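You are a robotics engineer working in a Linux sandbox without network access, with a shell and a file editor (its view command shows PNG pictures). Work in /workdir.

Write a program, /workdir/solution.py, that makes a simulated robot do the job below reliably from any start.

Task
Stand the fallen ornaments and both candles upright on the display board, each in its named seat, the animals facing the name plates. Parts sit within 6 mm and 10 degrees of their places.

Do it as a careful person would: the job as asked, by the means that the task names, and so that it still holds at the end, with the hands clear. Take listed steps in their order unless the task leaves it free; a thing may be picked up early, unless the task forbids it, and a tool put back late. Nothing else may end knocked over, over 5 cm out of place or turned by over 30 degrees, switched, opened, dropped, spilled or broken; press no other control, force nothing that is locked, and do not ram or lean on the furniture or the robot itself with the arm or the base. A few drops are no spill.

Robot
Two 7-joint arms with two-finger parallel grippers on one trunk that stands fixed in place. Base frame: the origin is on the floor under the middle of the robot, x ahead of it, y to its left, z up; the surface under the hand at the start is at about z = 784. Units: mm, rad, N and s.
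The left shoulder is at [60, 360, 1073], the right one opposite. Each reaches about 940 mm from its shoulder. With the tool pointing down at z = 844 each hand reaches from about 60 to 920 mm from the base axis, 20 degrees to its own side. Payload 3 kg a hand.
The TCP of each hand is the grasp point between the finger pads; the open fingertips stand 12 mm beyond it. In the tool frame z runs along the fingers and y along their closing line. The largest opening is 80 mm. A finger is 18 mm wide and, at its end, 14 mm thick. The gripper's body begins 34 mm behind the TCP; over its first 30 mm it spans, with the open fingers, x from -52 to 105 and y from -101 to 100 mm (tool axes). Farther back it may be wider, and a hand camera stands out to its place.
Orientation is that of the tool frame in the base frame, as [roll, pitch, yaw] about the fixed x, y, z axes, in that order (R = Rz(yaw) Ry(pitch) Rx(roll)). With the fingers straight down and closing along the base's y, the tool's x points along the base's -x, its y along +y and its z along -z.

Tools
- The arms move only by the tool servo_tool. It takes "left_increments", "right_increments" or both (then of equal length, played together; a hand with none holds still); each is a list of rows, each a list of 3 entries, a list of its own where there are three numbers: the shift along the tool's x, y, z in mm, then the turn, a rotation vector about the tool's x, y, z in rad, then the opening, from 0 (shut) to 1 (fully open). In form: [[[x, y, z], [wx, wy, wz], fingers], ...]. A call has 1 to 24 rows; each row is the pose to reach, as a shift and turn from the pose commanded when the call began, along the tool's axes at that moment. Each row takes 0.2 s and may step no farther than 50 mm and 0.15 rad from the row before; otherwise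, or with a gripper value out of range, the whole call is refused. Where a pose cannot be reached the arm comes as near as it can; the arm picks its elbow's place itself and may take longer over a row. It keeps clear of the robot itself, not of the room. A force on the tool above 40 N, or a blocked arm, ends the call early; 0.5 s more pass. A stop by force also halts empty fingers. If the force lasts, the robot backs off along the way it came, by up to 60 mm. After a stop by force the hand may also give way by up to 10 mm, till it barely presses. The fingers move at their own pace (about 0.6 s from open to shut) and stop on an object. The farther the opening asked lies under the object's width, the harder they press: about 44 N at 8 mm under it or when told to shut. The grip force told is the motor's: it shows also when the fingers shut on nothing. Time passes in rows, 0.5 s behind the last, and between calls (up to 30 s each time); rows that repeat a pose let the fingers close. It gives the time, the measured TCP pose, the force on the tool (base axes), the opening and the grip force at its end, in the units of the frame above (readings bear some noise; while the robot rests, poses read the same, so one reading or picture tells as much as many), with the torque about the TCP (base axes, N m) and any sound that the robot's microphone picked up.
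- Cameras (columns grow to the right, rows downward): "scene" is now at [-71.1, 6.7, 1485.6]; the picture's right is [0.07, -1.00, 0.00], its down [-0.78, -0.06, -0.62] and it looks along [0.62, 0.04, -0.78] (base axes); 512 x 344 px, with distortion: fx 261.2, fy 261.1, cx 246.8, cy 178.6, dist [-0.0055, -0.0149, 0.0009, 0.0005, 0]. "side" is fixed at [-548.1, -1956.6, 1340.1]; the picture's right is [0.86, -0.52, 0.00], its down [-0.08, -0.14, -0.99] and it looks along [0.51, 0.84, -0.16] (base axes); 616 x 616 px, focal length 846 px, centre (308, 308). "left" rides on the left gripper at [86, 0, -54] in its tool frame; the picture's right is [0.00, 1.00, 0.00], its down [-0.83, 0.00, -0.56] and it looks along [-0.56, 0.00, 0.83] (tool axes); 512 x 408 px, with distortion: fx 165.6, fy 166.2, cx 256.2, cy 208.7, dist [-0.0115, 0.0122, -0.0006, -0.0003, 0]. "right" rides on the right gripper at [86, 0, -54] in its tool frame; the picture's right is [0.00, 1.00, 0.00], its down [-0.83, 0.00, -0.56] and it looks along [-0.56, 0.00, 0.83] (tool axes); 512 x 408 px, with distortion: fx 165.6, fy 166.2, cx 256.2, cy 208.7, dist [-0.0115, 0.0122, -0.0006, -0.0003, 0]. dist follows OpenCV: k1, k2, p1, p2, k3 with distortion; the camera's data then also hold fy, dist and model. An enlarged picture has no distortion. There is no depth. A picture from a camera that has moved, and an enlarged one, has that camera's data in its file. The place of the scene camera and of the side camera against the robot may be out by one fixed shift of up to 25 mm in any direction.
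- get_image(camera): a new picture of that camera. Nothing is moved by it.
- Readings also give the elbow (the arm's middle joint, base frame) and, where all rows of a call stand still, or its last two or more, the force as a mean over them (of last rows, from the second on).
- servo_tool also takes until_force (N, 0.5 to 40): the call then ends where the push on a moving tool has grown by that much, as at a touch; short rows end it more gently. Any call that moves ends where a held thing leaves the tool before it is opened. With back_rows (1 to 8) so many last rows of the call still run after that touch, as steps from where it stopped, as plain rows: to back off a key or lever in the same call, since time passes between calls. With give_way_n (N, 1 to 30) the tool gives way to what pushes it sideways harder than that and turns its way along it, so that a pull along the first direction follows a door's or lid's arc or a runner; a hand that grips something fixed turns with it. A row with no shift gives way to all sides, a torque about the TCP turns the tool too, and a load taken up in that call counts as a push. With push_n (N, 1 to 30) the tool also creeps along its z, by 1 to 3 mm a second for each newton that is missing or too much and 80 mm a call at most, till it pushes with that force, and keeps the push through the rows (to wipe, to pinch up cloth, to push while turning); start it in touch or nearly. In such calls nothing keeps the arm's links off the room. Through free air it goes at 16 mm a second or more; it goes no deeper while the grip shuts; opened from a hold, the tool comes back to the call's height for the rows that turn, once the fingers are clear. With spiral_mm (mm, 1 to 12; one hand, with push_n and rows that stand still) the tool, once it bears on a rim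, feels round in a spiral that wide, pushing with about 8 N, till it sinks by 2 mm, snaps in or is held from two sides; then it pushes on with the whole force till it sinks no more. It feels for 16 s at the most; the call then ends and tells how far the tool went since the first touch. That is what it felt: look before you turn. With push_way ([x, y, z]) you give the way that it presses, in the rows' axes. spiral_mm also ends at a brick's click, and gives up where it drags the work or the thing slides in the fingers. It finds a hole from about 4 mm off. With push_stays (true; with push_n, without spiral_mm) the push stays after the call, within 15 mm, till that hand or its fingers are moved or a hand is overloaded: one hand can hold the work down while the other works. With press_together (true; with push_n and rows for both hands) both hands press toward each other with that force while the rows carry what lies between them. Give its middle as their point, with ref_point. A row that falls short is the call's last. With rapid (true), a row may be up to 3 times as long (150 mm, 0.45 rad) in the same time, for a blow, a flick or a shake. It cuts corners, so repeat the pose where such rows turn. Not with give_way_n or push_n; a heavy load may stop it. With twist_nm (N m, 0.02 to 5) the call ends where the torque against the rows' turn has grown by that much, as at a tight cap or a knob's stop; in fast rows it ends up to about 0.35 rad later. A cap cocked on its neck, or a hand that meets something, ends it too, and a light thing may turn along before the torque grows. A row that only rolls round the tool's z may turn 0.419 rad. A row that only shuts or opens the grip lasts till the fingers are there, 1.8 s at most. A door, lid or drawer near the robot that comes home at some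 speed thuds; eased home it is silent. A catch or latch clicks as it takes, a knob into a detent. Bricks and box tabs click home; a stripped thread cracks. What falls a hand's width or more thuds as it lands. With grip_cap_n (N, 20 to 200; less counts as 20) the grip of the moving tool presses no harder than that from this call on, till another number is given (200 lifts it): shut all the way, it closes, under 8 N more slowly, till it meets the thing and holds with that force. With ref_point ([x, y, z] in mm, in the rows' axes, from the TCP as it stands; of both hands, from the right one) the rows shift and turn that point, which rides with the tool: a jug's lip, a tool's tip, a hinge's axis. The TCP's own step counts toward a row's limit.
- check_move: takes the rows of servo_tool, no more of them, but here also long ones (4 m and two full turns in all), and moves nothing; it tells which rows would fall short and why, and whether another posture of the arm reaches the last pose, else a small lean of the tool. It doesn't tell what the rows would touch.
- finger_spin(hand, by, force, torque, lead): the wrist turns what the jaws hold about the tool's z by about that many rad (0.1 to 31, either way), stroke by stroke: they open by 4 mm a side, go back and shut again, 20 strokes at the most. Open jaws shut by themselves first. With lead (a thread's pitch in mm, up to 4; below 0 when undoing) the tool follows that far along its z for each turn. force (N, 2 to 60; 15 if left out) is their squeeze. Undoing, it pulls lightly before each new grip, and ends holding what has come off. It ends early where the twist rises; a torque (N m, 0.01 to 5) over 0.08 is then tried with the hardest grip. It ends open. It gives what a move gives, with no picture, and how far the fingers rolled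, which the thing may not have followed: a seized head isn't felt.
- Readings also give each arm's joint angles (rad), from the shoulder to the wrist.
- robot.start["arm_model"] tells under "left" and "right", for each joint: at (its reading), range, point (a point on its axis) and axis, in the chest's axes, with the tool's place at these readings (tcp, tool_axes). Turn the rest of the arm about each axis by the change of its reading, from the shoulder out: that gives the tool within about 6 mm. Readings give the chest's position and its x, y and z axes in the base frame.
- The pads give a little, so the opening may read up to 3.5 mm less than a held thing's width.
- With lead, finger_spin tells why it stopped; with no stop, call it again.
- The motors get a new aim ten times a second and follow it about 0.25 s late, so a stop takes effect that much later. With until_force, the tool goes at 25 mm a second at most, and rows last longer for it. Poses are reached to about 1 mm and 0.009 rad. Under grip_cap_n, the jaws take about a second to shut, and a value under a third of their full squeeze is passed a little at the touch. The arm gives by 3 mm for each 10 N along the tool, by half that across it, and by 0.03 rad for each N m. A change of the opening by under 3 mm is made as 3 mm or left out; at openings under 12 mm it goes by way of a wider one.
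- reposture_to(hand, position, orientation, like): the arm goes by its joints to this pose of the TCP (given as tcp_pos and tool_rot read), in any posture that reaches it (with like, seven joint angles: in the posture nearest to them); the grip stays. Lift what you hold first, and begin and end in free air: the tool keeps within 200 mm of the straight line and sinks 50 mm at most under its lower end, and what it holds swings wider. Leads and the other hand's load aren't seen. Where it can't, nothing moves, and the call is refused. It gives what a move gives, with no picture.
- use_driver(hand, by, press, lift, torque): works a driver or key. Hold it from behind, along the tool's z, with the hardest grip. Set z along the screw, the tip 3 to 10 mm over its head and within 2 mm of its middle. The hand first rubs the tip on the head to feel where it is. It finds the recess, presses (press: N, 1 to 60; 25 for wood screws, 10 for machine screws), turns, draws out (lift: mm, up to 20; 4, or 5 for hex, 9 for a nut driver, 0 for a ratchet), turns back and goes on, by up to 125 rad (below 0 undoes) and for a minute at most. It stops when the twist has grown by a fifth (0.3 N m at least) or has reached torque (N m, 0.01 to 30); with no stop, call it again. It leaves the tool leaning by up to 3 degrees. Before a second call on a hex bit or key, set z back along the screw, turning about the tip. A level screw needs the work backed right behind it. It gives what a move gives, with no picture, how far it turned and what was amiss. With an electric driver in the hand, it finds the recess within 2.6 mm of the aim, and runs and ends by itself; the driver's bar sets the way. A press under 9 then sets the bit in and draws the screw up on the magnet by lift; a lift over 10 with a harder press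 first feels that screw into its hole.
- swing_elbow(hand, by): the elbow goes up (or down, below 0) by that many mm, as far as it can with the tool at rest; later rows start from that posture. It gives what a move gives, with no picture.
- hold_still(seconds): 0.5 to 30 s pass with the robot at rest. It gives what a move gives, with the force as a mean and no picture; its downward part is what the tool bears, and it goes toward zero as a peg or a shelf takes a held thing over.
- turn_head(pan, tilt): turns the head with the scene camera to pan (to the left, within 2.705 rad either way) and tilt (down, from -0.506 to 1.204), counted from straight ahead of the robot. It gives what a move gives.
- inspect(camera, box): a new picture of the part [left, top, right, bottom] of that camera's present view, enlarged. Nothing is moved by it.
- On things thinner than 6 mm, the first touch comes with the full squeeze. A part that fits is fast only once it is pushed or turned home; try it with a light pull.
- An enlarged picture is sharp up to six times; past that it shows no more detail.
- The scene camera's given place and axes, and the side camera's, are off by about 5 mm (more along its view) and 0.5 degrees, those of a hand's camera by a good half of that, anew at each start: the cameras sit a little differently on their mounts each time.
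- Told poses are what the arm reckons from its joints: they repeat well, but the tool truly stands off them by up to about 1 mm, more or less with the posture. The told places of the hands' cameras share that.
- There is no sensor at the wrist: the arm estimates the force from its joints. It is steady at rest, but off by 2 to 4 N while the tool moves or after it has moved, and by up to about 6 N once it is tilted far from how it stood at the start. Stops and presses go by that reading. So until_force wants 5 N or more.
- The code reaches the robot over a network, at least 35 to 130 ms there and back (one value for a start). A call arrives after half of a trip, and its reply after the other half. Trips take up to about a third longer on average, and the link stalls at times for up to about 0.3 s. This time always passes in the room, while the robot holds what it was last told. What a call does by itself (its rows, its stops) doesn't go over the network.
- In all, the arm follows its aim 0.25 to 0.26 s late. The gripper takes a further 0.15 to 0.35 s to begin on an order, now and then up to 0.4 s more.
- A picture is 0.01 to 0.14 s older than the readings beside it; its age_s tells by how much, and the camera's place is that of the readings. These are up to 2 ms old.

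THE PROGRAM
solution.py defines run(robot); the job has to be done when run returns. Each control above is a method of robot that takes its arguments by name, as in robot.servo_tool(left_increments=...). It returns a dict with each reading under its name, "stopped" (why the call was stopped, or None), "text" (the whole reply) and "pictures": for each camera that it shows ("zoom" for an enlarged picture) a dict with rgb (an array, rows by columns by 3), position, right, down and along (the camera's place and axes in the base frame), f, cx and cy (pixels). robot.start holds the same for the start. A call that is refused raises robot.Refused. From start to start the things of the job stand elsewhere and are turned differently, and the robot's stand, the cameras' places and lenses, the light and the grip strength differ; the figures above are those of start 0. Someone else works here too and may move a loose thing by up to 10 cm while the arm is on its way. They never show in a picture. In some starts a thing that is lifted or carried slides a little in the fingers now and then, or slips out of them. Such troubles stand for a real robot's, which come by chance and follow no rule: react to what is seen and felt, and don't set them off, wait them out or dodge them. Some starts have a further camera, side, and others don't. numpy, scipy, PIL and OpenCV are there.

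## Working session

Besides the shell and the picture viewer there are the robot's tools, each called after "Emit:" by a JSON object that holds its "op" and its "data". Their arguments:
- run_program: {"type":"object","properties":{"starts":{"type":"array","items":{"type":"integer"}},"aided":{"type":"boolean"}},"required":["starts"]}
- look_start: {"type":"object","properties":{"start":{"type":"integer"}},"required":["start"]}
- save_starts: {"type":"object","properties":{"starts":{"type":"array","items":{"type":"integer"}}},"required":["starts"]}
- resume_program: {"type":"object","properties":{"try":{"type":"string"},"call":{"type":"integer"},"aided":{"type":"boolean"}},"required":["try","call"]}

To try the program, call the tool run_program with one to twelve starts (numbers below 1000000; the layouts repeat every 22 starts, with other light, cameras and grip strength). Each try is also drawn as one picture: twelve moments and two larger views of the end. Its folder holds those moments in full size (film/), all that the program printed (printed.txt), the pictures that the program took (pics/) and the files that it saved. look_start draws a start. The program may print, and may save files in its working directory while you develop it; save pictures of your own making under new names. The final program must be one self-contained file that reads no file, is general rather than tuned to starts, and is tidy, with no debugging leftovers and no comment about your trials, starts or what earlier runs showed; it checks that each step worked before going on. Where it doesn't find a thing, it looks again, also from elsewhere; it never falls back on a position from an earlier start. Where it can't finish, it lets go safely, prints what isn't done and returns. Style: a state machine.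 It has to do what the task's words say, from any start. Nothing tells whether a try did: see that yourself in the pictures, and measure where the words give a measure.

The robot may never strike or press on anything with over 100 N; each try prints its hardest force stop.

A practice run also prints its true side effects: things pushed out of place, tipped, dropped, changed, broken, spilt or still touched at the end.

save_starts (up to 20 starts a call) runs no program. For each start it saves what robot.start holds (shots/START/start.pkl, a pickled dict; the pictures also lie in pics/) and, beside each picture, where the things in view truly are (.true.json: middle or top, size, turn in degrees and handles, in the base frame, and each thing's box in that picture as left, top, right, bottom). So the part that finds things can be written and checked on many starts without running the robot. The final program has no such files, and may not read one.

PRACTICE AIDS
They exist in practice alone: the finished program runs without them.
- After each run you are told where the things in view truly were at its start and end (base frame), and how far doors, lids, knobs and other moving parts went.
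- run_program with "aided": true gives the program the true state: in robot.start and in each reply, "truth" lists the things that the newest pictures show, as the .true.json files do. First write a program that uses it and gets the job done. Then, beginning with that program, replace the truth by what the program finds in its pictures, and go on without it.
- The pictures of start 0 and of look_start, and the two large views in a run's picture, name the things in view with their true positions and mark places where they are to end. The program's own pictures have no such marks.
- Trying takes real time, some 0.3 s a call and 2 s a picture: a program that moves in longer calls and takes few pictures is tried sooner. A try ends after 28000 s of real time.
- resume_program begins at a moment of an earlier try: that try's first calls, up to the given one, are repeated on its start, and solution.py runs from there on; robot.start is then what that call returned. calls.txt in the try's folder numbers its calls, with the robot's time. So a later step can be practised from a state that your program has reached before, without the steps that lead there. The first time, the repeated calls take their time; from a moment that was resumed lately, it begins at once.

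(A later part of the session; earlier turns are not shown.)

```bash
cd /workdir; for k in 7 9 10 11 12 14 15 16 17 18 19 20; do echo "== $k"; grep -n "TROUBLE\|HOPFAIL\|SOUND\|BOARD\|force on\|40 N" runs/030_start$k/log.txt | cut -c1-230; done
```

```text
== 7
37:      stop 117 servo_tool left stopped in row 7 (left hand): the force on the tool changed by as much [510.6 270.8 827.4] [-0.2  0.4  0.7]
38:      stop 118 servo_tool left stopped in row 3 (left hand): the force on the tool changed by as much [510.5 270.8 827.4] [-0.8 -0.1  0.3]
67:      stop 174 servo_tool left stopped in row 8 (left hand): the force on the tool changed by as much [547.4 187.3 829.7] [ 1.  -0.2  0.5]
68:      stop 175 servo_tool left stopped in row 3 (left hand): the force on the tool changed by as much [547.8 187.4 829.7] [ 0.7 -0.1  0.4]
97:      stop 231 servo_tool right stopped in row 8 (right hand): the force on the tool changed by as muc [505.7 -57.7 829.5] [ 1.  -1.6  0.8]
98:      stop 232 servo_tool right stopped in row 3 (right hand): the force on the tool changed by as muc [505.9 -57.7 829.4] [ 0.4 -1.2  1. ]
111:   TROUBLE the spray is not where it was
133:      stop 286 servo_tool left stopped in row 8 (left hand): the force on the tool changed by as much [369.1 144.1 858.2] [5.8 1.3 0.1]
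134:      stop 287 servo_tool left stopped in row 3 (left hand): the force on the tool changed by as much [369.2 144.1 858.2] [5.8 0.7 0.4]
156:      stop 328 servo_tool left stopped in row 7 (left hand): the force on the tool changed by as much [529.5 354.2 869.4] [ 3.5 -0.6 -0.8]
157:      stop 329 servo_tool left stopped in row 3 (left hand): the force on the tool changed by as much [529.3 354.3 869.4] [ 3.2 -0.5 -1.4]
180:      stop 369 servo_tool left stopped in row 7 (left hand): the force on the tool changed by as much [529.7 105.5 834.8] [-1.1  1.3  1.3]
181:      stop 370 servo_tool left stopped in row 4 (left hand): the force on the tool changed by as much [529.4 105.7 834.7] [-0.9  1.1  1.1]
214:      stop 434 servo_tool right stopped in row 9 (right hand): the force on the tool changed by as muc [527.9  22.  842. ] [-0.2 -1.6 -0.8]
215:      stop 435 servo_tool right stopped in row 2 (right hand): the force on the tool changed by as muc [527.9  22.  842. ] [ 0.  -1.4 -0.8]
244:      stop 500 servo_tool right stopped in row 8 (right hand): the force on the tool changed by as muc [ 533.2 -134.   834.6] [-1.1 -0.7 -1.9]
245:      stop 501 servo_tool right stopped in row 3 (right hand): the force on the tool changed by as muc [ 533.2 -134.3  834.5] [-1.1 -0.6 -1.8]
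274:      stop 564 servo_tool right stopped in row 8 (right hand): the force on the tool changed by as muc [ 529.3 -247.4  856.9] [-0.8 -1.7 -2.4]
275:      stop 565 servo_tool right stopped in row 3 (right hand): the force on the tool changed by as muc [ 529.1 -247.4  856.7] [ 0.  -2.2  0.3]
== 9
37:      stop 122 servo_tool left stopped in row 7 (left hand): the force on the tool changed by as much [545.8 271.3 827.4] [-0.1  1.8  1.8]
38:      stop 123 servo_tool left stopped in row 3 (left hand): the force on the tool changed by as much [546.2 271.3 827.2] [-0.3  1.5  2.3]
59:      HOPFAIL right [0.39 0.67 0.08 1.76 0.17 0.61 0.19] [0.44 0.44 0.03 1.93 0.43 0.84 0.59] [0.45 0.47 0.03 1.91 0.39 0.79 0.53] 21.0 69.0 68.0 other [-0.2  -1.01 -0.03  2.85 -0.03  1.3  -0.21]
60:   TROUBLE the rhino slipped out of the right hand
84:      stop 197 servo_tool left stopped in row 7 (left hand): the force on the tool changed by as much [547.5 187.8 829.2] [0.2 1.8 1.1]
85:      stop 198 servo_tool left stopped in row 3 (left hand): the force on the tool changed by as much [547.7 188.  829.2] [0.6 2.2 0.8]
113:      HOPFAIL left [ 0.16 -0.18  0.11  2.39  0.54  1.1  -1.74] [ 0.31  0.39  0.09  1.9   0.58  1.01 -2.05] [ 0.23  0.23  0.14  2.04  0.55  1.04 -1.94] 110.0 40.0 56.0 other [ 0.5   0.25  0.05  2.4  -0.79  0.27 -1.86]
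114:   TROUBLE stopped (right hand): the held thing left the tool; the commanded pose is now the measured one
138:      stop 299 servo_tool right stopped in row 6 (right hand): the force on the tool changed by as muc [505.4 -58.3 833.7] [3.  2.4 1.3]
139:      stop 300 servo_tool right stopped in row 3 (right hand): the force on the tool changed by as muc [505.8 -58.1 833.3] [1.3 1.9 1.6]
166:      stop 343 servo_tool left stopped in row 8 (left hand): the force on the tool changed by as much [368.9 144.5 857.3] [-0.5  2.3  0.3]
167:      stop 344 servo_tool left stopped in row 3 (left hand): the force on the tool changed by as much [368.7 144.5 857.2] [-1.   2.4  0. ]
189:      stop 385 servo_tool left stopped in row 8 (left hand): the force on the tool changed by as much [530.4 354.4 868.4] [ 1.2  2.5 -1.1]
190:      stop 386 servo_tool left stopped in row 3 (left hand): the force on the tool changed by as much [530.4 354.3 868.5] [0.9 2.3 0. ]
219:      stop 436 servo_tool left stopped in row 7 (left hand): the force on the tool changed by as much [529.2 105.3 833.9] [0.7 1.2 1.2]
220:      stop 437 servo_tool left stopped in row 4 (left hand): the force on the tool changed by as much [529.2 105.3 834. ] [1.1 1.9 1.4]
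263:      stop 521 servo_tool left stopped in row 8 (left hand): the force on the tool changed by as much [ 367.9 -106.8  821.2] [-0.8  1.4  1.1]
264:      stop 522 servo_tool left stopped in row 3 (left hand): the force on the tool changed by as much [ 368.5 -107.3  821.2] [-0.7  1.4  0.9]
286:      stop 571 servo_tool right stopped in row 7 (right hand): the force on the tool changed by as muc [ 521.8 -134.3  832.8] [1.2 2.4 0.6]
287:      stop 572 servo_tool right stopped in row 3 (right hand): the force on the tool changed by as muc [ 521.9 -134.2  832.8] [1.1 3.1 0.1]
332:      stop 673 servo_tool right stopped in row 8 (right hand): the force on the tool changed by as muc [527.4  23.8 844.6] [1.3 1.5 1.5]
333:      stop 674 servo_tool right stopped in row 2 (right hand): the force on the tool changed by as muc [527.5  23.8 844.6] [0.8 1.2 1.5]
363:      stop 735 servo_tool right stopped in row 9 (right hand): the force on the tool changed by as muc [ 529.5 -245.6  857.1] [0.9 1.3 3.1]
364:      stop 736 servo_tool right stopped in row 3 (right hand): the force on the tool changed by as muc [ 529.2 -245.6  857.3] [0.8 1.4 2.9]
== 10
26:      stop 103 servo_tool left stopped in row 8 (left hand): the force on the tool changed by as much [547.4 271.5 827.7] [0.4 0.1 1.8]
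27:      stop 104 servo_tool left stopped in row 3 (left hand): the force on the tool changed by as much [547.6 271.5 827.5] [0.4 0.1 1.7]
32:      stop 114 servo_tool left stopped in row 6 (left hand): the force on the tool changed by as much [546.4 272.1 827.5] [-0.1 -0.6  0.9]
33:      stop 115 servo_tool left stopped in row 3 (left hand): the force on the tool changed by as much [546.5 272.  827.5] [-0.3 -0.8  1.3]
63:      stop 184 servo_tool right stopped in row 7 (right hand): the force on the tool changed by as muc [506.4 -57.6 830.5] [-2.   0.4  0.2]
64:      stop 185 servo_tool right stopped in row 3 (right hand): the force on the tool changed by as muc [506.5 -57.8 830.5] [-1.7 -0.6  1. ]
88:      stop 232 servo_tool left stopped in row 9 (left hand): the force on the tool changed by as much [369.6 225.1 856.4] [2.  0.5 2.9]
89:      stop 233 servo_tool left stopped in row 3 (left hand): the force on the tool changed by as much [369.3 224.9 856.5] [1.7 0.9 2.9]
112:      stop 282 servo_tool left stopped in row 7 (left hand): the force on the tool changed by as much [529.  354.  868.8] [ 1.3 -0.7  1.5]
113:      stop 283 servo_tool left stopped in row 3 (left hand): the force on the tool changed by as much [528.9 353.7 868.8] [ 1.2 -1.   1.3]
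138:      stop 333 servo_tool left stopped in row 8 (left hand): the force on the tool changed by as much [528.4 105.3 835.3] [ 1.8 -0.1  2.8]
139:      stop 334 servo_tool left stopped in row 3 (left hand): the force on the tool changed by as much [528.6 105.4 835.3] [ 1.7 -0.5  2.5]
169:      stop 400 servo_tool right stopped in row 8 (right hand): the force on the tool changed by as muc [529.3  22.9 840.4] [-2.2  0.2  0.3]
170:      stop 401 servo_tool right stopped in row 3 (right hand): the force on the tool changed by as muc [529.2  22.9 840.4] [-1.9  0.3  0.5]
212:      stop 484 servo_tool left stopped in row 7 (left hand): the force on the tool changed by as much [546.9 189.1 830. ] [0.7 0.2 2.5]
213:      stop 485 servo_tool left stopped in row 4 (left hand): the force on the tool changed by as much [546.6 189.1 830. ] [1.  0.1 2.3]
242:      stop 541 servo_tool left stopped in row 8 (left hand): the force on the tool changed by as much [ 549.1 -134.3  832.2] [0.4 0.4 1.9]
243:      stop 542 servo_tool left stopped in row 4 (left hand): the force on the tool changed by as much [ 548.6 -134.5  831.8] [1.3 0.7 2.5]
272:      stop 601 servo_tool right stopped in row 9 (right hand): the force on the tool changed by as muc [ 530.  -247.9  857.9] [-2.4  3.2  0.8]
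273:      stop 602 servo_tool right stopped in row 3 (right hand): the force on the tool changed by as muc [ 530.  -247.9  857.9] [-1.5  3.4  0.4]
== 11
37:      stop 120 servo_tool left stopped in row 7 (left hand): the force on the tool changed by as much [546.1 271.8 828.3] [-0.1 -2.8  4. ]
38:      stop 121 servo_tool left stopped in row 3 (left hand): the force on the tool changed by as much [546.2 271.8 828.3] [ 0.  -2.7  3.4]
67:      stop 174 servo_tool left stopped in row 8 (left hand): the force on the tool changed by as much [547.9 188.8 829.1] [-0.7  0.7  1.5]
68:      stop 175 servo_tool left stopped in row 3 (left hand): the force on the tool changed by as much [547.2 188.8 829.2] [0.  0.6 1.2]
97:      stop 232 servo_tool right stopped in row 6 (right hand): the force on the tool changed by as muc [504.6 -58.2 831.9] [ 2.  -0.2  1.4]
98:      stop 233 servo_tool right stopped in row 3 (right hand): the force on the tool changed by as muc [504.5 -58.4 831.8] [1.7 0.6 0.3]
123:      stop 274 servo_tool left stopped in row 7 (left hand): the force on the tool changed by as much [367.9 143.6 854.6] [5.  0.2 2.8]
124:      stop 275 servo_tool left stopped in row 3 (left hand): the force on the tool changed by as much [367.9 143.6 854.6] [4.8 0.9 2.4]
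146:      stop 317 servo_tool left stopped in row 7 (left hand): the force on the tool changed by as much [530.  355.2 867.8] [ 3.9 -0.4  2.9]
147:      stop 318 servo_tool left stopped in row 3 (left hand): the force on the tool changed by as much [530.1 354.8 867.7] [ 2.6 -0.8  2.6]
151:      stop 321 servo_tool left stopped in row 1 (left hand): the force on the tool passed its limit a [529.6 355.  868. ] [ 3.1 -2.   1.4]
177:      stop 377 servo_tool right stopped in row 8 (right hand): the force on the tool changed by as muc [530.1  22.2 840.9] [0.1 0.7 0. ]
178:      stop 378 servo_tool right stopped in row 4 (right hand): the force on the tool changed by as muc [530.1  22.3 840.9] [0.1 0.5 0.3]
201:      stop 420 servo_tool left stopped in row 7 (left hand): the force on the tool changed by as much [529.6 105.1 833.8] [-0.5 -0.7  3.9]
202:      stop 421 servo_tool left stopped in row 4 (left hand): the force on the tool changed by as much [529.3 105.4 833.7] [-0.3 -0.5  3.8]
231:      stop 480 servo_tool left stopped in row 8 (left hand): the force on the tool changed by as much [ 549.4 -134.9  831.2] [-0.5 -0.2  4.6]
232:      stop 481 servo_tool left stopped in row 4 (left hand): the force on the tool changed by as much [ 549.1 -134.9  831.2] [-0.9  0.   4.9]
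261:      stop 546 servo_tool right stopped in row 9 (right hand): the force on the tool changed by as muc [ 530.  -247.7  857.1] [1.7 0.8 0.6]
262:      stop 547 servo_tool right stopped in row 3 (right hand): the force on the tool changed by as muc [ 530.  -247.8  857.1] [2.1 0.5 0.7]
== 12
37:      stop 110 servo_tool left stopped in row 7 (left hand): the force on the tool changed by as much [547.2 121.2 828.5] [-1.6 -0.2  0.9]
38:      stop 111 servo_tool left stopped in row 3 (left hand): the force on the tool changed by as much [547.4 121.7 828.6] [-1.6 -0.5  0.7]
67:      stop 166 servo_tool left stopped in row 8 (left hand): the force on the tool changed by as much [548.2  39.1 830.5] [-0.1  1.3  1.6]
68:      stop 167 servo_tool left stopped in row 3 (left hand): the force on the tool changed by as much [548.2  38.8 830.5] [-0.4  1.4  1.5]
88:   TROUBLE no clear way for the left hand
107:      stop 242 servo_tool left stopped in row 9 (left hand): the force on the tool changed by as much [ 504.7 -208.8  836.8] [-0.9  1.4  0.9]
108:      stop 243 servo_tool left stopped in row 4 (left hand): the force on the tool changed by as much [ 504.5 -208.4  836.8] [-1.5  1.4  1.4]
131:      stop 283 servo_tool left stopped in row 8 (left hand): the force on the tool changed by as much [368.   -5.2 857.8] [-4.9 -0.9  1.6]
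132:      stop 284 servo_tool left stopped in row 3 (left hand): the force on the tool changed by as much [368.   -5.2 857.8] [-4.9 -1.2  1.8]
153:      stop 328 servo_tool right stopped in row 9 (right hand): the force on the tool changed by as muc [529.  203.9 872.7] [-0.2  1.1  0. ]
154:      stop 329 servo_tool right stopped in row 4 (right hand): the force on the tool changed by as muc [528.9 203.9 872.7] [-0.5  0.9  0.1]
196:      stop 420 servo_tool left stopped in row 8 (left hand): the force on the tool changed by as much [526.2 -50.3 848.9] [-1.1  0.5 -1.4]
197:      stop 421 servo_tool left stopped in row 4 (left hand): the force on the tool changed by as much [525.8 -49.9 848.6] [-1.4  0.9 -0.7]
220:      stop 469 servo_tool right stopped in row 8 (right hand): the force on the tool changed by as muc [ 528.8 -126.6  834.9] [1.2 0.7 0. ]
221:      stop 470 servo_tool right stopped in row 4 (right hand): the force on the tool changed by as muc [ 528.7 -126.6  835. ] [ 1.2 -0.1  0.9]
257:      stop 541 servo_tool right stopped in row 7 (right hand): the force on the tool changed by as muc [ 368.7 -173.1  803.2] [0.  1.6 0.2]
258:      stop 542 servo_tool right stopped in row 3 (right hand): the force on the tool changed by as muc [ 369.  -173.   803.2] [-0.2  1.   1. ]
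285:      stop 603 servo_tool right stopped in row 8 (right hand): the force on the tool changed by as muc [ 550.1 -285.   830.2] [1.2 0.6 0.6]
286:      stop 604 servo_tool right stopped in row 4 (right hand): the force on the tool changed by as muc [ 549.  -284.8  830.5] [0.8 1.2 0.2]
309:      stop 650 servo_tool right stopped in row 9 (right hand): the force on the tool changed by as muc [303.3 143.1 838.1] [ 1.9  0.8 -3.8]
310:      stop 651 servo_tool right stopped in row 3 (right hand): the force on the tool changed by as muc [304.1 143.3 838.1] [ 1.8  0.1 -4.3]
314:   TROUBLE stopped in row 12 (right hand): the arm was blocked (hand on something outside); the commanded pose is now the measured one
316:   TROUBLE the right hand fell short
318:   TROUBLE the right hand fell short
347:      stop 732 servo_tool right stopped in row 9 (right hand): the force on the tool changed by as muc [ 529.2 -396.8  858.2] [-1.6 -2.4  1.1]
348:      stop 733 servo_tool right stopped in row 3 (right hand): the force on the tool changed by as muc [ 529.1 -396.8  858.2] [-0.5 -2.1  0.8]
< truncated lines 115-189 >
... 0.8 -1.8 -0.3]
265:   TROUBLE the rhino slipped out of the right hand
290:      stop 627 servo_tool left stopped in row 9 (left hand): the force on the tool changed by as much [ 549.5 -133.8  831.4] [-1.1  0.6 -1.4]
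291:      stop 628 servo_tool left stopped in row 4 (left hand): the force on the tool changed by as much [ 549.3 -134.   831.4] [-0.9  0.7 -0.4]
321:      stop 698 servo_tool right stopped in row 8 (right hand): the force on the tool changed by as muc [ 529.3 -247.1  857. ] [ 1.4 -0.3 -6.6]
322:      stop 699 servo_tool right stopped in row 3 (right hand): the force on the tool changed by as muc [ 529.5 -247.2  856.9] [ 1.5 -0.6 -3.7]
== 17
26:      stop 101 servo_tool left stopped in row 7 (left hand): the force on the tool changed by as much [546.6 271.  827.2] [-0.6 -1.1 -0.7]
27:      stop 102 servo_tool left stopped in row 3 (left hand): the force on the tool changed by as much [546.7 271.  827.1] [-0.2 -0.8 -0.4]
57:      stop 163 servo_tool right stopped in row 8 (right hand): the force on the tool changed by as muc [504.8 -57.2 831.8] [-0.2 -1.3  0.7]
58:      stop 164 servo_tool right stopped in row 3 (right hand): the force on the tool changed by as muc [504.8 -57.5 831.7] [ 0.3 -0.9  0.7]
82:      stop 212 servo_tool left stopped in row 8 (left hand): the force on the tool changed by as much [368.4 225.2 857.6] [0.3 0.  0.3]
83:      stop 213 servo_tool left stopped in row 3 (left hand): the force on the tool changed by as much [368.9 225.2 857.8] [ 0.4  0.3 -0.5]
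106:      stop 262 servo_tool left stopped in row 4 (left hand): the force on the tool changed by as much [529.7 353.2 873. ] [ 1.1 -1.2  0.1]
107:      stop 263 servo_tool left stopped in row 3 (left hand): the force on the tool changed by as much [529.4 353.  872.6] [ 1.5 -1.2 -0.6]
111:      stop 273 servo_tool left stopped in row 4 (left hand): the force on the tool changed by as much [530.4 352.9 873.2] [ 0.9 -0.3 -0.2]
112:      stop 274 servo_tool left stopped in row 3 (left hand): the force on the tool changed by as much [530.  352.8 873.1] [ 0.7 -0.4 -0.1]
116:      stop 284 servo_tool left stopped in row 5 (left hand): the force on the tool changed by as much [532.1 351.6 873. ] [ 1.  -0.1  0.6]
117:      stop 285 servo_tool left stopped in row 3 (left hand): the force on the tool changed by as much [532.2 351.6 872.9] [ 1.1 -0.6 -0.2]
121:      stop 295 servo_tool left stopped in row 5 (left hand): the force on the tool changed by as much [527.8 350.7 872.9] [ 0.9 -0.2 -0.5]
122:      stop 296 servo_tool left stopped in row 3 (left hand): the force on the tool changed by as much [527.8 350.9 873. ] [ 0.6 -0.7 -0.4]
126:      stop 306 servo_tool left stopped in row 6 (left hand): the force on the tool changed by as much [531.2 352.2 872.8] [ 0.5 -0.8 -1.6]
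127:      stop 307 servo_tool left stopped in row 6 (left hand): the force on the tool changed by as much [530.3 352.9 867.3] [ 1.2 -0.2 -0.5]
128:      stop 308 servo_tool left stopped in row 3 (left hand): the force on the tool changed by as much [530.2 352.6 867.3] [ 1.6 -1.4 -1.1]
154:      stop 356 servo_tool left stopped in row 7 (left hand): the force on the tool changed by as much [529.7 104.1 832.9] [ 0.3 -0.1  0. ]
155:      stop 357 servo_tool left stopped in row 3 (left hand): the force on the tool changed by as much [529.6 104.1 832.9] [0.4 0.  0.1]
170:      stop 385 servo_tool left stopped in row 12 (left hand): the force on the tool changed by as muc [837.7 148.5 811. ] [-1.  -1.1  1. ]
186:      stop 423 servo_tool right stopped in row 8 (right hand): the force on the tool changed by as muc [529.4  24.1 840.6] [-0.3 -0.2  0.2]
187:      stop 424 servo_tool right stopped in row 3 (right hand): the force on the tool changed by as muc [529.4  24.1 840.6] [-0.5 -0.3  0.5]
229:      stop 508 servo_tool left stopped in row 8 (left hand): the force on the tool changed by as much [548.3 188.3 829.4] [ 2.3 -1.1 -0.2]
230:      stop 509 servo_tool left stopped in row 3 (left hand): the force on the tool changed by as much [547.6 187.9 829.7] [ 1.7 -1.1  0. ]
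269:      stop 578 servo_tool left stopped in row 8 (left hand): the force on the tool changed by as much [ 367.2 -106.4  821.7] [ 1.4 -1.2  0.6]
270:      stop 579 servo_tool left stopped in row 4 (left hand): the force on the tool changed by as much [ 367.4 -106.2  821.7] [ 1.1 -1.6  0.6]
278:      HOPFAIL right [ 0.31 -0.9   1.22  2.47 -0.05  1.38  1.81] [ 0.3  -1.11  1.04  2.3  -0.03  1.51  1.53] [ 0.61 -0.68  0.95  2.37 -0.33  1.54  1.96] 98.0 21.0 46.0 other [ 0.81  0.46  0.13  1.9   0.09  1.05 -0.74]
279:   TROUBLE the right hand fell short
298:      stop 630 servo_tool right stopped in row 7 (right hand): the force on the tool changed by as muc [ 521.2 -134.   832.4] [-2.1 -1.2 -0.9]
299:      stop 631 servo_tool right stopped in row 3 (right hand): the force on the tool changed by as muc [ 521.2 -134.   832.4] [-1.9 -1.4 -1.2]
328:      stop 695 servo_tool right stopped in row 9 (right hand): the force on the tool changed by as muc [ 529.8 -247.3  857. ] [ 0.9 -5.6 -0.8]
329:      stop 696 servo_tool right stopped in row 3 (right hand): the force on the tool changed by as muc [ 529.8 -247.3  856.9] [ 1.  -5.6 -0.9]
== 18
37:      stop 121 servo_tool left stopped in row 7 (left hand): the force on the tool changed by as much [547.4 221.8 828.4] [-2.3 -2.3  1.2]
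38:      stop 122 servo_tool left stopped in row 3 (left hand): the force on the tool changed by as much [546.2 222.  828.1] [-1.4 -1.9  1.3]
67:      stop 174 servo_tool left stopped in row 8 (left hand): the force on the tool changed by as much [547.5 139.  829.6] [-0.9 -2.9  2.3]
68:      stop 175 servo_tool left stopped in row 3 (left hand): the force on the tool changed by as much [547.6 139.1 829.6] [-1.1 -3.3  1.4]
97:      stop 232 servo_tool right stopped in row 5 (right hand): the force on the tool changed by as muc [ 506.6 -108.   831.5] [-0.4 -0.1  0.4]
98:      stop 233 servo_tool right stopped in row 4 (right hand): the force on the tool changed by as muc [ 506.2 -107.4  829.3] [-0.4 -0.1  0.3]
99:      stop 234 servo_tool right stopped in row 3 (right hand): the force on the tool changed by as muc [ 506.5 -107.7  829.2] [-0.5 -0.1  0.5]
126:      stop 278 servo_tool left stopped in row 8 (left hand): the force on the tool changed by as much [368.5  94.6 856.9] [ 3.9 -5.8 -2.2]
127:      stop 279 servo_tool left stopped in row 3 (left hand): the force on the tool changed by as much [368.2  94.7 856.9] [ 4.2 -5.  -1.5]
149:      stop 319 servo_tool left stopped in row 8 (left hand): the force on the tool changed by as much [529.2 304.9 869.4] [ 1.5 -3.1  0.1]
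150:      stop 320 servo_tool left stopped in row 3 (left hand): the force on the tool changed by as much [529.4 304.5 869.3] [ 1.9 -3.6 -1.6]
173:      stop 359 servo_tool left stopped in row 8 (left hand): the force on the tool changed by as much [529.8  55.7 835.3] [0.7 0.6 1.1]
174:      stop 360 servo_tool left stopped in row 4 (left hand): the force on the tool changed by as much [529.4  56.3 835.4] [-0.4  0.   1.6]
208:      stop 424 servo_tool left stopped in row 9 (left hand): the force on the tool changed by as much [ 549.4 -185.7  831.5] [-0.8 -1.6  0.5]
209:      stop 425 servo_tool left stopped in row 3 (left hand): the force on the tool changed by as much [ 548.6 -185.6  831.7] [-0.4 -1.4  0.4]
256:      stop 530 servo_tool right stopped in row 8 (right hand): the force on the tool changed by as muc [529.  -26.6 844.4] [ 0.2 -0.4  1. ]
257:      stop 531 servo_tool right stopped in row 4 (right hand): the force on the tool changed by as muc [529.  -26.4 844.3] [-0.2 -0.2  0.8]
286:      stop 593 servo_tool right stopped in row 9 (right hand): the force on the tool changed by as muc [ 528.3 -297.3  856.5] [-2.7  0.6  0.8]
287:      stop 594 servo_tool right stopped in row 3 (right hand): the force on the tool changed by as muc [ 528.3 -297.4  856.4] [-2.4  0.9  1.2]
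== 19
26:      stop 106 servo_tool left stopped in row 7 (left hand): the force on the tool changed by as much [511.4 321.7 827.8] [ 0.3  0.5 -0.3]
27:      stop 107 servo_tool left stopped in row 3 (left hand): the force on the tool changed by as much [511.2 321.7 827.8] [ 0.4  0.1 -0.4]
57:      stop 170 servo_tool right stopped in row 8 (right hand): the force on the tool changed by as muc [505.3  -7.9 832.6] [-0.3  0.2 -0.6]
58:      stop 171 servo_tool right stopped in row 4 (right hand): the force on the tool changed by as muc [504.8  -7.4 832.2] [ 0.4 -0.2 -0.8]
82:      stop 213 servo_tool left stopped in row 8 (left hand): the force on the tool changed by as much [369.2 194.9 858. ] [ 1.  -3.8 -3.4]
83:      stop 214 servo_tool left stopped in row 3 (left hand): the force on the tool changed by as much [369.3 194.9 858. ] [ 1.3 -4.  -3.6]
106:      stop 260 servo_tool left stopped in row 8 (left hand): the force on the tool changed by as much [529.2 403.5 868.2] [ 1.9 -0.8 -2.6]
107:      stop 261 servo_tool left stopped in row 2 (left hand): the force on the tool changed by as much [529.5 403.3 868.1] [ 1.5 -1.4 -2.6]
131:      stop 303 servo_tool left stopped in row 7 (left hand): the force on the tool changed by as much [529.9 153.6 834. ] [-0.7  0.6 -0.9]
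132:      stop 304 servo_tool left stopped in row 3 (left hand): the force on the tool changed by as much [529.7 153.8 834. ] [-0.8  1.2 -1.2]
164:      stop 366 servo_tool right stopped in row 8 (right hand): the force on the tool changed by as muc [529.5  72.9 841.1] [ 1.3 -1.7  2.2]
165:      stop 367 servo_tool right stopped in row 4 (right hand): the force on the tool changed by as muc [529.3  72.6 841.2] [ 1.3 -0.4  3. ]
207:      stop 456 servo_tool left stopped in row 8 (left hand): the force on the tool changed by as much [547.2 238.1 829.5] [1.1 0.7 0.9]
208:      stop 457 servo_tool left stopped in row 3 (left hand): the force on the tool changed by as much [547.2 238.1 829.5] [ 0.6  0.6 -0.4]
238:      stop 515 servo_tool right stopped in row 7 (right hand): the force on the tool changed by as muc [532.3 -85.4 834.3] [ 1.9 -1.9  2.4]
239:      stop 516 servo_tool right stopped in row 3 (right hand): the force on the tool changed by as muc [532.3 -85.6 834.2] [ 2.1 -1.9  0.1]
269:      stop 580 servo_tool right stopped in row 9 (right hand): the force on the tool changed by as muc [ 529.9 -196.2  856.2] [ 1.3 -2.3  1.4]
270:      stop 581 servo_tool right stopped in row 3 (right hand): the force on the tool changed by as muc [ 529.8 -196.2  856.2] [ 0.8 -2.   2.5]
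== 20
26:      stop 92 servo_tool left stopped in row 7 (left hand): the force on the tool changed by as much [546.2 121.5 828.4] [0.1 0.1 0.4]
27:      stop 93 servo_tool left stopped in row 3 (left hand): the force on the tool changed by as much [546.2 121.6 828.4] [ 0.  -0.1  0.7]
61:      stop 160 servo_tool right stopped in row 6 (right hand): the force on the tool changed by as muc [ 506.4 -206.6  829.3] [ 2.1  1.4 -0.4]
62:      stop 161 servo_tool right stopped in row 3 (right hand): the force on the tool changed by as muc [ 506.4 -207.4  829.5] [1.7 0.9 0. ]
90:      stop 213 servo_tool left stopped in row 8 (left hand): the force on the tool changed by as much [368.   75.4 857.6] [-1.9  2.6  0.8]
91:      stop 214 servo_tool left stopped in row 3 (left hand): the force on the tool changed by as much [368.   75.4 857.6] [-1.8  2.5  0.9]
113:      stop 257 servo_tool left stopped in row 8 (left hand): the force on the tool changed by as much [529.3 203.5 871.6] [1.1 1.4 1.5]
114:      stop 258 servo_tool left stopped in row 3 (left hand): the force on the tool changed by as much [529.3 203.7 871.6] [1.8 1.6 1.4]
138:      stop 300 servo_tool right stopped in row 8 (right hand): the force on the tool changed by as muc [ 530.1 -127.7  835.7] [-0.6 -0.8  0.2]
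139:      stop 301 servo_tool right stopped in row 3 (right hand): the force on the tool changed by as muc [ 530.  -127.8  835.7] [-0.4 -1.3  0.3]
169:      stop 369 servo_tool right stopped in row 9 (right hand): the force on the tool changed by as muc [528.2 -43.2 842.2] [ 0.9 -0.1 -0.8]
170:      stop 370 servo_tool right stopped in row 4 (right hand): the force on the tool changed by as muc [528.1 -43.6 842.1] [ 1.2 -0.4 -0.1]
212:      stop 451 servo_tool left stopped in row 7 (left hand): the force on the tool changed by as much [547.   37.8 829.3] [ 1.2  0.2 -0.1]
213:      stop 452 servo_tool left stopped in row 4 (left hand): the force on the tool changed by as much [546.6  37.8 829.3] [ 1.1  0.1 -0.3]
249:      stop 525 servo_tool right stopped in row 7 (right hand): the force on the tool changed by as muc [ 372.9 -171.3  804.5] [ 0.5 -0.1  1.5]
250:      stop 526 servo_tool right stopped in row 3 (right hand): the force on the tool changed by as muc [ 372.9 -171.3  804.4] [0.  0.4 0.1]
281:      stop 590 servo_tool right stopped in row 8 (right hand): the force on the tool changed by as muc [ 549.7 -283.6  831.1] [-1.6 -1.1  0.3]
282:      stop 591 servo_tool right stopped in row 3 (right hand): the force on the tool changed by as muc [ 549.6 -283.9  831.1] [-1.2 -1.2  0.3]
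305:      stop 637 servo_tool right stopped in row 8 (right hand): the force on the tool changed by as muc [302.7 140.9 838.3] [ 1.  -2.4 -4.2]
306:      stop 638 servo_tool right stopped in row 3 (right hand): the force on the tool changed by as muc [302.7 140.8 838.3] [ 1.3 -2.1 -3. ]
324:   TROUBLE no clear way for the left hand
330:   TROUBLE no clear way for the left hand
339:      HOPFAIL left [ 2.05  0.7  -0.94  3.03 -2.81  2.07 -3.6 ] [ 1.89  0.51 -0.87  3.02 -2.59  1.93 -3.34] [ 2.02  0.69 -0.92  3.03 -2.79  2.07 -3.58] 26.0 21.0 25.0 other [ 0.27  0.41  0.12  2.13  1.1   1.68 -0.49]
340:   TROUBLE the left hand fell short
342:      HOPFAIL left [ 2.02  0.69 -0.92  3.03 -2.79  2.07 -3.58] [ 1.88  0.58 -0.84  3.02 -2.62  2.01 -3.37] [ 2.02  0.69 -0.92  3.03 -2.79  2.07 -3.58] 25.0 25.0 25.0 other [ 0.27  0.41  0.12  2.13  1.1   1.68 -0.49]
343:   TROUBLE the left hand fell short
345:      HOPFAIL left [ 2.02  0.69 -0.92  3.03 -2.79  2.07 -3.58] [ 1.9   0.58 -0.86  3.03 -2.62  2.01 -3.44] [ 2.02  0.69 -0.92  3.03 -2.79  2.07 -3.58] 25.0 25.0 25.0 other [ 0.27  0.41  0.12  2.13  1.1   1.68 -0.49]
346:   TROUBLE the left hand fell short
348:      HOPFAIL left [ 2.02  0.69 -0.92  3.03 -2.79  2.07 -3.58] [ 1.98  0.64 -0.83  3.02 -2.61  2.06 -3.45] [ 2.02  0.69 -0.92  3.03 -2.79  2.07 -3.58] 25.0 24.0 25.0 other [ 0.27  0.41  0.12  2.13  1.1   1.68 -0.49]
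349:   TROUBLE the left hand fell short
357:   TROUBLE no clear way for the left hand
368:      stop 734 servo_tool right stopped in row 7 (right hand): the force on the tool changed by as muc [359.4  12.9 846.8] [ 4.5  2.7 -1.4]
369:      stop 735 servo_tool right stopped in row 3 (right hand): the force on the tool changed by as muc [358.8  12.7 847. ] [ 4.9  3.2 -1.6]
```

```bash
cd /workdir; cat > tools/lg <<'E'
#!/bin/bash
# lg RUN from to : log lines without routine stops
sed -n "$2,$3p" /workdir/runs/$1/log.txt | grep -v "changed by as" | tr -s ' ' | cut -c1-${4:-200}
E
chmod +x tools/lg; tools/lg 030_start20 289 400; echo; cat src/30_arm.py
```

```text
survey tiger call 597 view 187 t 924 real 1313
 panda SEAT; rhino SEAT; lion SEAT; spray SEAT; candle SEAT; candle SEAT; tiger SEAT; pot [ 642. -379. 816.]
choose call 603 view 188 t 935 real 1323
 locate pot [189, 188] [0.69 0.31] moved [0.5 0.18] err[-102.4 67.7 -61. ] tilt 84/84 yaw -15/-104.0
 plan pot right lay cost 15.4 [ 662. -384. 837. -180. 36. 166.] at [-19. 0. 64.] lean 120 w 72
pick pot call 607 view 190 t 940 real 1333
 locate pot [190, 189, 188] [0.87 0.66 0.3 ] moved [0.47 1.03] err[-102.8 67.9 -60.9] tilt 83/84 yaw -11/-104.0
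 grip off [-0.2 -0.9 0. -0.3 -0.2 -0.1] force [2.0, 1.2, -1.1]
 grip 70.7 72.2 28.4 [2.0, 2.0, -0.5]
lift pot call 613 view 191 t 954 real 1344
route pot call 617 view 191 t 963 real 1355
 plan pot right place cost 1.1 [303. 141. 837. 179. 37. 45.] None
place pot call 617 view 191 t 963 real 1357
 watch (np.float64(6.4), array([294., -86., 138.])) 0.6s
 load pot [192, 193] [0.88 0.53] moved [-0.1 -0.1 0.9 -1.2 0.1 -0.3] err[110.4 55.8 -60.6] tilt 83/84 yaw -124/136.0 w 70.7 0.3s
 load pot [194, 195] [0.87 0.53] moved [ 0.2 0.6 -0.5 0.6 -0.7 -0.3] err[110.4 53.6 -61.4] tilt 82/83 yaw -135/135.0 w 70.7 2.7s
 lower 1.2 [-0.8 0.2 -0.8 -0.1 0.1 -0.4] [1.3, -2.1, -3.0]
 load pot [196, 197] [0.82 0.53] moved [ 0.1 -0.1 -0. 0.3 -0.6 0. ] err[110.6 54.4 -60.1] tilt 83/84 yaw -133/136.0 w 70.7 2.7s
verify pot call 644 view 200 t 1000 real 1413
 locate pot [198, 199] [0.83 0.7 ] moved [1.14 1.09] err[109.8 54.4 -61.9] tilt 83/84 yaw -137/136.0
survey pot call 644 view 200 t 1000 real 1413
 panda SEAT; rhino SEAT; lion SEAT; spray SEAT; candle SEAT; candle SEAT; tiger SEAT; pot [317. 155. 815.]
choose call 652 view 201 t 1015 real 1426
 locate pot [202, 201] [0.87 0.22] moved [1.25 0.82] err[110.8 54.3 -61.3] tilt 84/84 yaw -143/136.0
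 plan pot left pass cost 10.9 [ 303. 140. 837. -179. 36. 46.] at [-19. 0. 64.] lean 120 w 72
pick pot call 657 view 203 t 1023 real 1436
 locate pot [203, 202, 201] [0.95 0.36 0.14] moved [2.33 1.28] err[111.8 56.4 -61.2] tilt 83/84 yaw -134/136.0
 grip off [-0.7 0.6 0.2 -0.1 -0.2 0.2] force [1.9, -1.3, -1.6]
 grip 70.3 72.2 28.8 [1.7, -1.0, -1.7]
lift pot call 662 view 204 t 1034 real 1446
route pot call 663 view 204 t 1036 real 1448
 plan pot left pass_on cost 8.0 [369. 10. 964. 72. 24. 21.] at [19. -0. 64.] lean 80 w 71
pass_on pot call 663 view 204 t 1036 real 1450
 TROUBLE no clear way for the left hand
recover pot call 663 view 204 t 1036 real 1455
lift pot call 663 view 204 t 1036 real 1455
route pot call 663 view 204 t 1036 real 1455
 plan pot left pass_on cost 9.5 [369. 10. 964. 72. 24. 21.] at [19. -0. 64.] lean 80 w 71
pass_on pot call 663 view 204 t 1036 real 1458
 TROUBLE no clear way for the left hand
recover pot call 663 view 204 t 1036 real 1462
lift pot call 663 view 204 t 1036 real 1462
route pot call 663 view 204 t 1036 real 1462
 plan pot left pass_on cost 11.0 [369. 10. 964. 72. 24. 21.] at [19. -0. 64.] lean 80 w 71
pass_on pot call 663 view 204 t 1036 real 1463
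 load pot [204, 205] [0.69 0.53] moved [-1.3 -0.5 -0.8 0.2 0.9 -0.2] err[110.4 81.2 -25.4] tilt 60/60 yaw -34/-121.0 w 70.3 2.5s
 grip off [ 0. 0.2 0. 0.1 -0.2 0.1] force [-0.2, -1.4, 1.7]
 grip 69.6 71.1 29.5 [0.1, -1.3, 1.9]
 HOPFAIL left [ 2.05 0.7 -0.94 3.03 -2.81 2.07 -3.6 ] [ 1.89 0.51 -0.87 3.02 -2.59 1.93 -3.34] [ 2.02 0.69 -0.92 3.03 -2.79 2.07 -3.58] 26.0 21.0 25.0 other [ 0.27 0.41 0.12 2.13 1.1 1.68 -0.49]
 TROUBLE the left hand fell short
recover pot call 686 view 206 t 1082 real 1524
 HOPFAIL left [ 2.02 0.69 -0.92 3.03 -2.79 2.07 -3.58] [ 1.88 0.58 -0.84 3.02 -2.62 2.01 -3.37] [ 2.02 0.69 -0.92 3.03 -2.79 2.07 -3.58] 25.0 25.0 25.0 other [ 0.27 0.41 0.12 2.13 1.1 1.68 -0.49]
 TROUBLE the left hand fell short
recover pot call 693 view 206 t 1086 real 1530
 HOPFAIL left [ 2.02 0.69 -0.92 3.03 -2.79 2.07 -3.58] [ 1.9 0.58 -0.86 3.03 -2.62 2.01 -3.44] [ 2.02 0.69 -0.92 3.03 -2.79 2.07 -3.58] 25.0 25.0 25.0 other [ 0.27 0.41 0.12 2.13 1.1 1.68 -0.49]
 TROUBLE the left hand fell short
recover pot call 700 view 206 t 1089 real 1535
 HOPFAIL left [ 2.02 0.69 -0.92 3.03 -2.79 2.07 -3.58] [ 1.98 0.64 -0.83 3.02 -2.61 2.06 -3.45] [ 2.02 0.69 -0.92 3.03 -2.79 2.07 -3.58] 25.0 24.0 25.0 other [ 0.27 0.41 0.12 2.13 1.1 1.68 -0.49]
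 TROUBLE the left hand fell short
recover pot call 707 view 206 t 1093 real 1539
 hop astray left [ 1.85 0.89 -0.71 2.94 -2.35 2.36 -3.22] [ 1.56 0.71 -0.65 2.98 -2.77 2.52 -3.52]
lift pot call 713 view 206 t 1104 real 1552
route pot call 713 view 206 t 1104 real 1552
 plan pot right place cost 1.4 [358. 12. 847. 180. -80. -60.] None
place pot call 713 view 206 t 1104 real 1553
 watch (np.float64(5.4), array([-292., -126., 71.])) 0.3s
 TROUBLE no clear way for the left hand
recover pot call 716 view 206 t 1110 real 1561
lift pot call 716 view 206 t 1110 real 1561
route pot call 716 view 206 t 1110 real 1561
 plan pot right place cost 1.2 [358. 12. 847. 180. -80. -60.] None
place pot call 716 view 206 t 1110 real 1561
 watch (np.float64(6.2), array([311., 93., 71.])) 0.4s
 board [206] [-0. -0. 0. 0. 0. -0.] 0.0
 load pot [207, 208] [0.62 0.74] moved [-0.6 0.8 -1.1 -0.4 1.8 -1.1] err[ -58.3 16.8 -125.6] tilt 2/2 yaw 120/30.0 w 69.6 2.4s
 load pot [209, 210] [0.61 0.73] moved [ 1.5 0.1 -0.5 -0.3 -0.1 -1.2] err[ -57.5 21.8 -123.5] tilt 1/1 yaw 120/30.0 w 69.6 2.5s
 load pot [211, 212] [0.6 0.63] moved [ 1.5 -0.4 1.7 0. -3. 1.8] err[ -55.2 22.9 -124.3] tilt 4/2 yaw 120/30.0 w 69.6 2.6s
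 lower 2.1 [ 2.1 -0.3 -0.3 -0. -0.2 -0.5] [4.9, 3.2, -1.6]
 load pot [213, 214] [0.64 0.74] moved [-2.6 0.1 -1.2 0.1 2.6 -0.3] err[ -56.6 15. -125.3] tilt 2/3 yaw 120/30.0 w 69.6 2.8s
verify pot call 741 view 217 t 1143 real 1612
 locate pot [215, 216] [0.73 0.85] moved [2.89 2.25] err[ -58.6 19.3 -123.5] tilt 0/0 yaw 120/30.0
survey pot call 741 view 217 t 1143 real 1613
 panda SEAT; rhino SEAT; lion SEAT; spray SEAT; candle SEAT; candle SEAT; tiger SEAT; pot [369. -6. 824.]
choose call 754 view 221 t 1159 real 1627
finish call 754 view 221 t 1159 real 1627
end 754 221 1159.4 1627.2426776885986 221.681080042



# ------------------------------------------------------- the robot's own body

OPENING = 80.0
PAD_MIDDLE, FINGERTIP = 3.0, 12.0
WRIST_BALLS = np.array([(0, 0, -135, 46), (0, 0, -175, 46), (0, 0, -210, 47), (42, 55, -140, 30),
                        (42, -55, -140, 30), (0, 80, -120, 16), (0, -80, -120, 16)], float)


class Gripper:
    """The hand's outline in its tool frame, for one opening."""

    known = {}

    def __init__(self, opening):
        half, same = opening / 2, np.eye(4)
        fingers = [(side, low, high) for side in (same, pose(turn(Z, 180))) for low, high in (
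            ((-9, half, -7), (9, half + 14, FINGERTIP)),
            ((-10, half + 3, -15), (10, half + 20, -7)),
            ((-10.5, half + 3, -34), (10.5, half + 26.5, -15)))]
        body = [(same, (-20, -101, -46), (20, 101, -34)),
                (same, (-25, -102, -114), (25, 102, -46)),
                (same, (-53, -16, -84), (-25, 16, -41)),
                (pose(turn(Y, -34), (90.5, 0, -64.5)), (-12.5, -16, -16), (12.5, 16, 16)),
                (pose(turn(Y, -21), (52, 0, -82)), (-30, -7, -7), (30, 7, 7))]
        self.in_view = Boxes(fingers + [(same, (-20, -101, -46), (11, 101, -35.5))])
        self.boxes = Boxes(fingers + body)
        self.points = np.pad(self.boxes.edge_points(26), ((0, 0), (0, 1)))
        self.fine_points = np.pad(self.boxes.edge_points(6), ((0, 0), (0, 1)))

    @classmethod
    def at(cls, opening):
        opening = round(float(np.clip(opening, 0, OPENING)))
        if opening not in cls.known:
            cls.known[opening] = cls(opening)
        return cls.known[opening]


class Obstacles:
    """Boxes and balls that a hand, its arm and its load have to keep clear of."""

    def __init__(self, boxes, balls):
        self.boxes = Boxes(boxes)
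        self.balls = np.vstack([*balls, NOTHING])

    def near(self, balls, reach=60):
        centres, radii = balls[..., :3].reshape(-1, 3), balls[..., 3:].reshape(-1, 1)
        low, high = (centres - radii).min(0) - reach, (centres + radii).max(0) + reach
        inside = ((self.balls[:, :3] + self.balls[:, 3:] > low) & (self.balls[:, :3] - self.balls[:, 3:] < high)).all(1)
        inside[-1] = True
        return self.balls[inside]

    def hide(self, eye, points):
        return screened(eye, points, self.balls) | self.boxes.cut(eye, points, 0)

    def ball_gap(self, balls):
        """Clearance of each set of balls (n, k, 4)."""
        to_boxes = (self.boxes.distance(balls[..., :3]) - balls[..., 3]).min(1)
        return np.minimum(to_boxes, ball_gaps(balls, self.near(balls)))

    def hand_gap(self, tools, opening):
        """Clearance of the gripper and its wrist at each tool pose (n, 4, 4)."""
        gripper = Gripper.at(opening)
        points = move_balls(tools, gripper.points)
        near = self.near(points)
        to_balls = (gripper.boxes.distance(apply(inverse(tools), near[:, :3])) - near[:, 3]).min(1)
        to_boxes = self.boxes.distance(points[..., :3]).min(1)
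        return np.minimum(np.minimum(to_balls, to_boxes), self.ball_gap(move_balls(tools, WRIST_BALLS)))


class Arm:
    """Kinematics and rough outline of one arm, from the robot's arm model."""

    REST = np.array([0, -0.3, 0, 2.2, 0, 1.2, -0.4])
    STIFFNESS = np.array([0.05, 0.1, 0.6, 0, 0.15, 0, 0.02])
    ELBOW_STRETCHED = 0.64

    def __init__(self, model, chest):
        self.at = np.array(model["at"])
        self.low, self.high = np.array(model["range"]).T
        self.low[3] = self.ELBOW_STRETCHED
        self.points = apply(chest, model["point"])
        self.axes = unit(model["axis"]) @ chest[:3, :3].T
        self.tool = chest @ pose(Rotation.from_matrix(np.array(model["tool_axes"]).T).as_matrix(), model["tcp"])
        self.cross = np.array([np.cross(np.eye(3), axis) for axis in self.axes])
        self.shoulder = self.points[1]
        self.column = np.array([(*(self.shoulder - Z * drop), radius)
                                for drop, radius in ((0, 125), (110, 70), (190, 75), (270, 100))])
        upper, elbow, wrist = self.points[2], self.points[3], self.points[4]
        back = self.axes[4] * np.sign(self.axes[4] @ (elbow - wrist))
        inward = -self.axes[5] * np.sign(self.shoulder[1])
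        balls = [(2, self.shoulder + (upper - self.shoulder) * t, 66) for t in (0.45, 0.75)]
        balls += [(3, elbow + self.axes[3] * side, 62) for side in (-50, 50)]
        balls += [(4, wrist + back * along + inward * side, radius) for along, side, radius in (
            (330, 0, 62), (270, 0, 60), (215, 15, 60), (165, 60, 50), (115, 82, 44), (65, 88, 46),
            (0, 78, 55), (0, 30, 56), (0, 0, 54))]
        self.link = np.array([link for link, _, _ in balls])
        self.balls = np.array([(*centre, radius) for _, centre, radius in balls])

    def links(self, joints):
        """Motion of each link from the model's posture: (n, 7, 4, 4) for joints (n, 7)."""
        angle = (joints - self.at)[..., None, None]
        steps = np.zeros(joints.shape + (4, 4))
        steps[..., :3, :3] = np.eye(3) + np.sin(angle) * self.cross + (1 - np.cos(angle)) * (self.cross @ self.cross)
        steps[..., :3, 3] = self.points - np.einsum("nkij,kj->nki", steps[..., :3, :3], self.points)
        steps[..., 3, 3] = 1
        for k in range(1, 7):
            steps[:, k] = steps[:, k - 1] @ steps[:, k]
        return steps

    def outline(self, joints):
        """Tool poses and the balls of the links."""
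        links = self.links(joints)
        own = links[:, self.link]
        balls = np.tile(self.balls, (len(joints), 1, 1))
        balls[..., :3] = np.einsum("nkij,kj->nki", own[..., :3, :3], self.balls[:, :3]) + own[..., :3, 3]
        return links[:, 6] @ self.tool, balls

    def load_gap(self, tools, links, load):
        """Clearance of a load (balls in the tool frame) from the arm itself, at each of its outlines."""
        own = np.concatenate([links[:, :-4], np.tile(self.column, (len(links), 1, 1))], 1)
        return ball_gaps(move_balls(inverse(tools), own), load)

    def refine(self, tools, joints, rounds, relax):
        """Damped least squares from the given joints; returns the joints and which of them arrived."""
        joints = joints.copy()
        for k in range(rounds):
            links = self.links(joints)
            now = links[:, 6] @ self.tool
            error = np.hstack([(tools[:, :3, 3] - now[:, :3, 3]) / 300,
                               rotvec(tools[:, :3, :3] @ np.swapaxes(now[:, :3, :3], 1, 2))])
            axes = np.einsum("nkij,kj->nki", links[..., :3, :3], self.axes)
            points = np.einsum("nkij,kj->nki", links[..., :3, :3], self.points) + links[..., :3, 3]
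            jacobian = np.concatenate([np.cross(axes, now[:, None, :3, 3] - points) / 300, axes], 2)
            pull = np.zeros_like(joints)
            if relax and k < rounds - 6:
                pull = 0.6 * self.STIFFNESS * (self.REST - joints)
                pull += np.maximum(0, self.low + 0.4 - joints) - np.maximum(0, joints - self.high + 0.4)
            rest = error - np.einsum("nki,nk->ni", jacobian, pull)
            solved = np.linalg.solve(np.swapaxes(jacobian, 1, 2) @ jacobian + 1e-3 * np.eye(6), rest[..., None])
            step = pull + (jacobian @ solved)[..., 0]
            step *= np.minimum(1, 0.5 / np.maximum(np.abs(step).max(1, keepdims=True), 1e-9))
            joints = np.clip(joints + step, self.low + 0.08, self.high - 0.08)
        return joints, np.linalg.norm(error, axis=1) < 0.003

    def postures(self, tools):
        """Several postures for each tool pose (n, k, 7) and their costs (n, k), infinite where there is none."""
        seeds = np.array([(0, 0.1, 0, 2.0, q5, 1.2, q7) for q5 in (-1.2, 1.2) for q7 in (-2.6, -0.8, 1.0)])
        seeds = np.tile(seeds, (len(tools), 1, 1))
        wrist = apply(tools, (0, 0, -200)) - self.shoulder
        seeds[..., 0] = np.arctan2(wrist[:, 1], wrist[:, 0])[:, None] * self.axes[0, 2]
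        joints, found = self.refine(np.repeat(tools, seeds.shape[1], 0), seeds.reshape(-1, 7), 32, True)
        return joints.reshape(seeds.shape), np.where(found, self.awkwardness(joints), np.inf).reshape(seeds.shape[:2])

    def awkwardness(self, joints):
        slack = np.minimum(joints - self.low, self.high - joints)
        return (self.STIFFNESS * (joints - self.REST) ** 2 + 20 * np.maximum(0, 0.4 - slack) ** 2).sum(-1)

    def follow(self, joints, tools):
        """Joints along a run of tool poses, or None where the arm cannot follow."""
        path, found = self.refine(tools, np.tile(joints, (len(tools), 1)), 14, False)
        return path if found.all() else None
```

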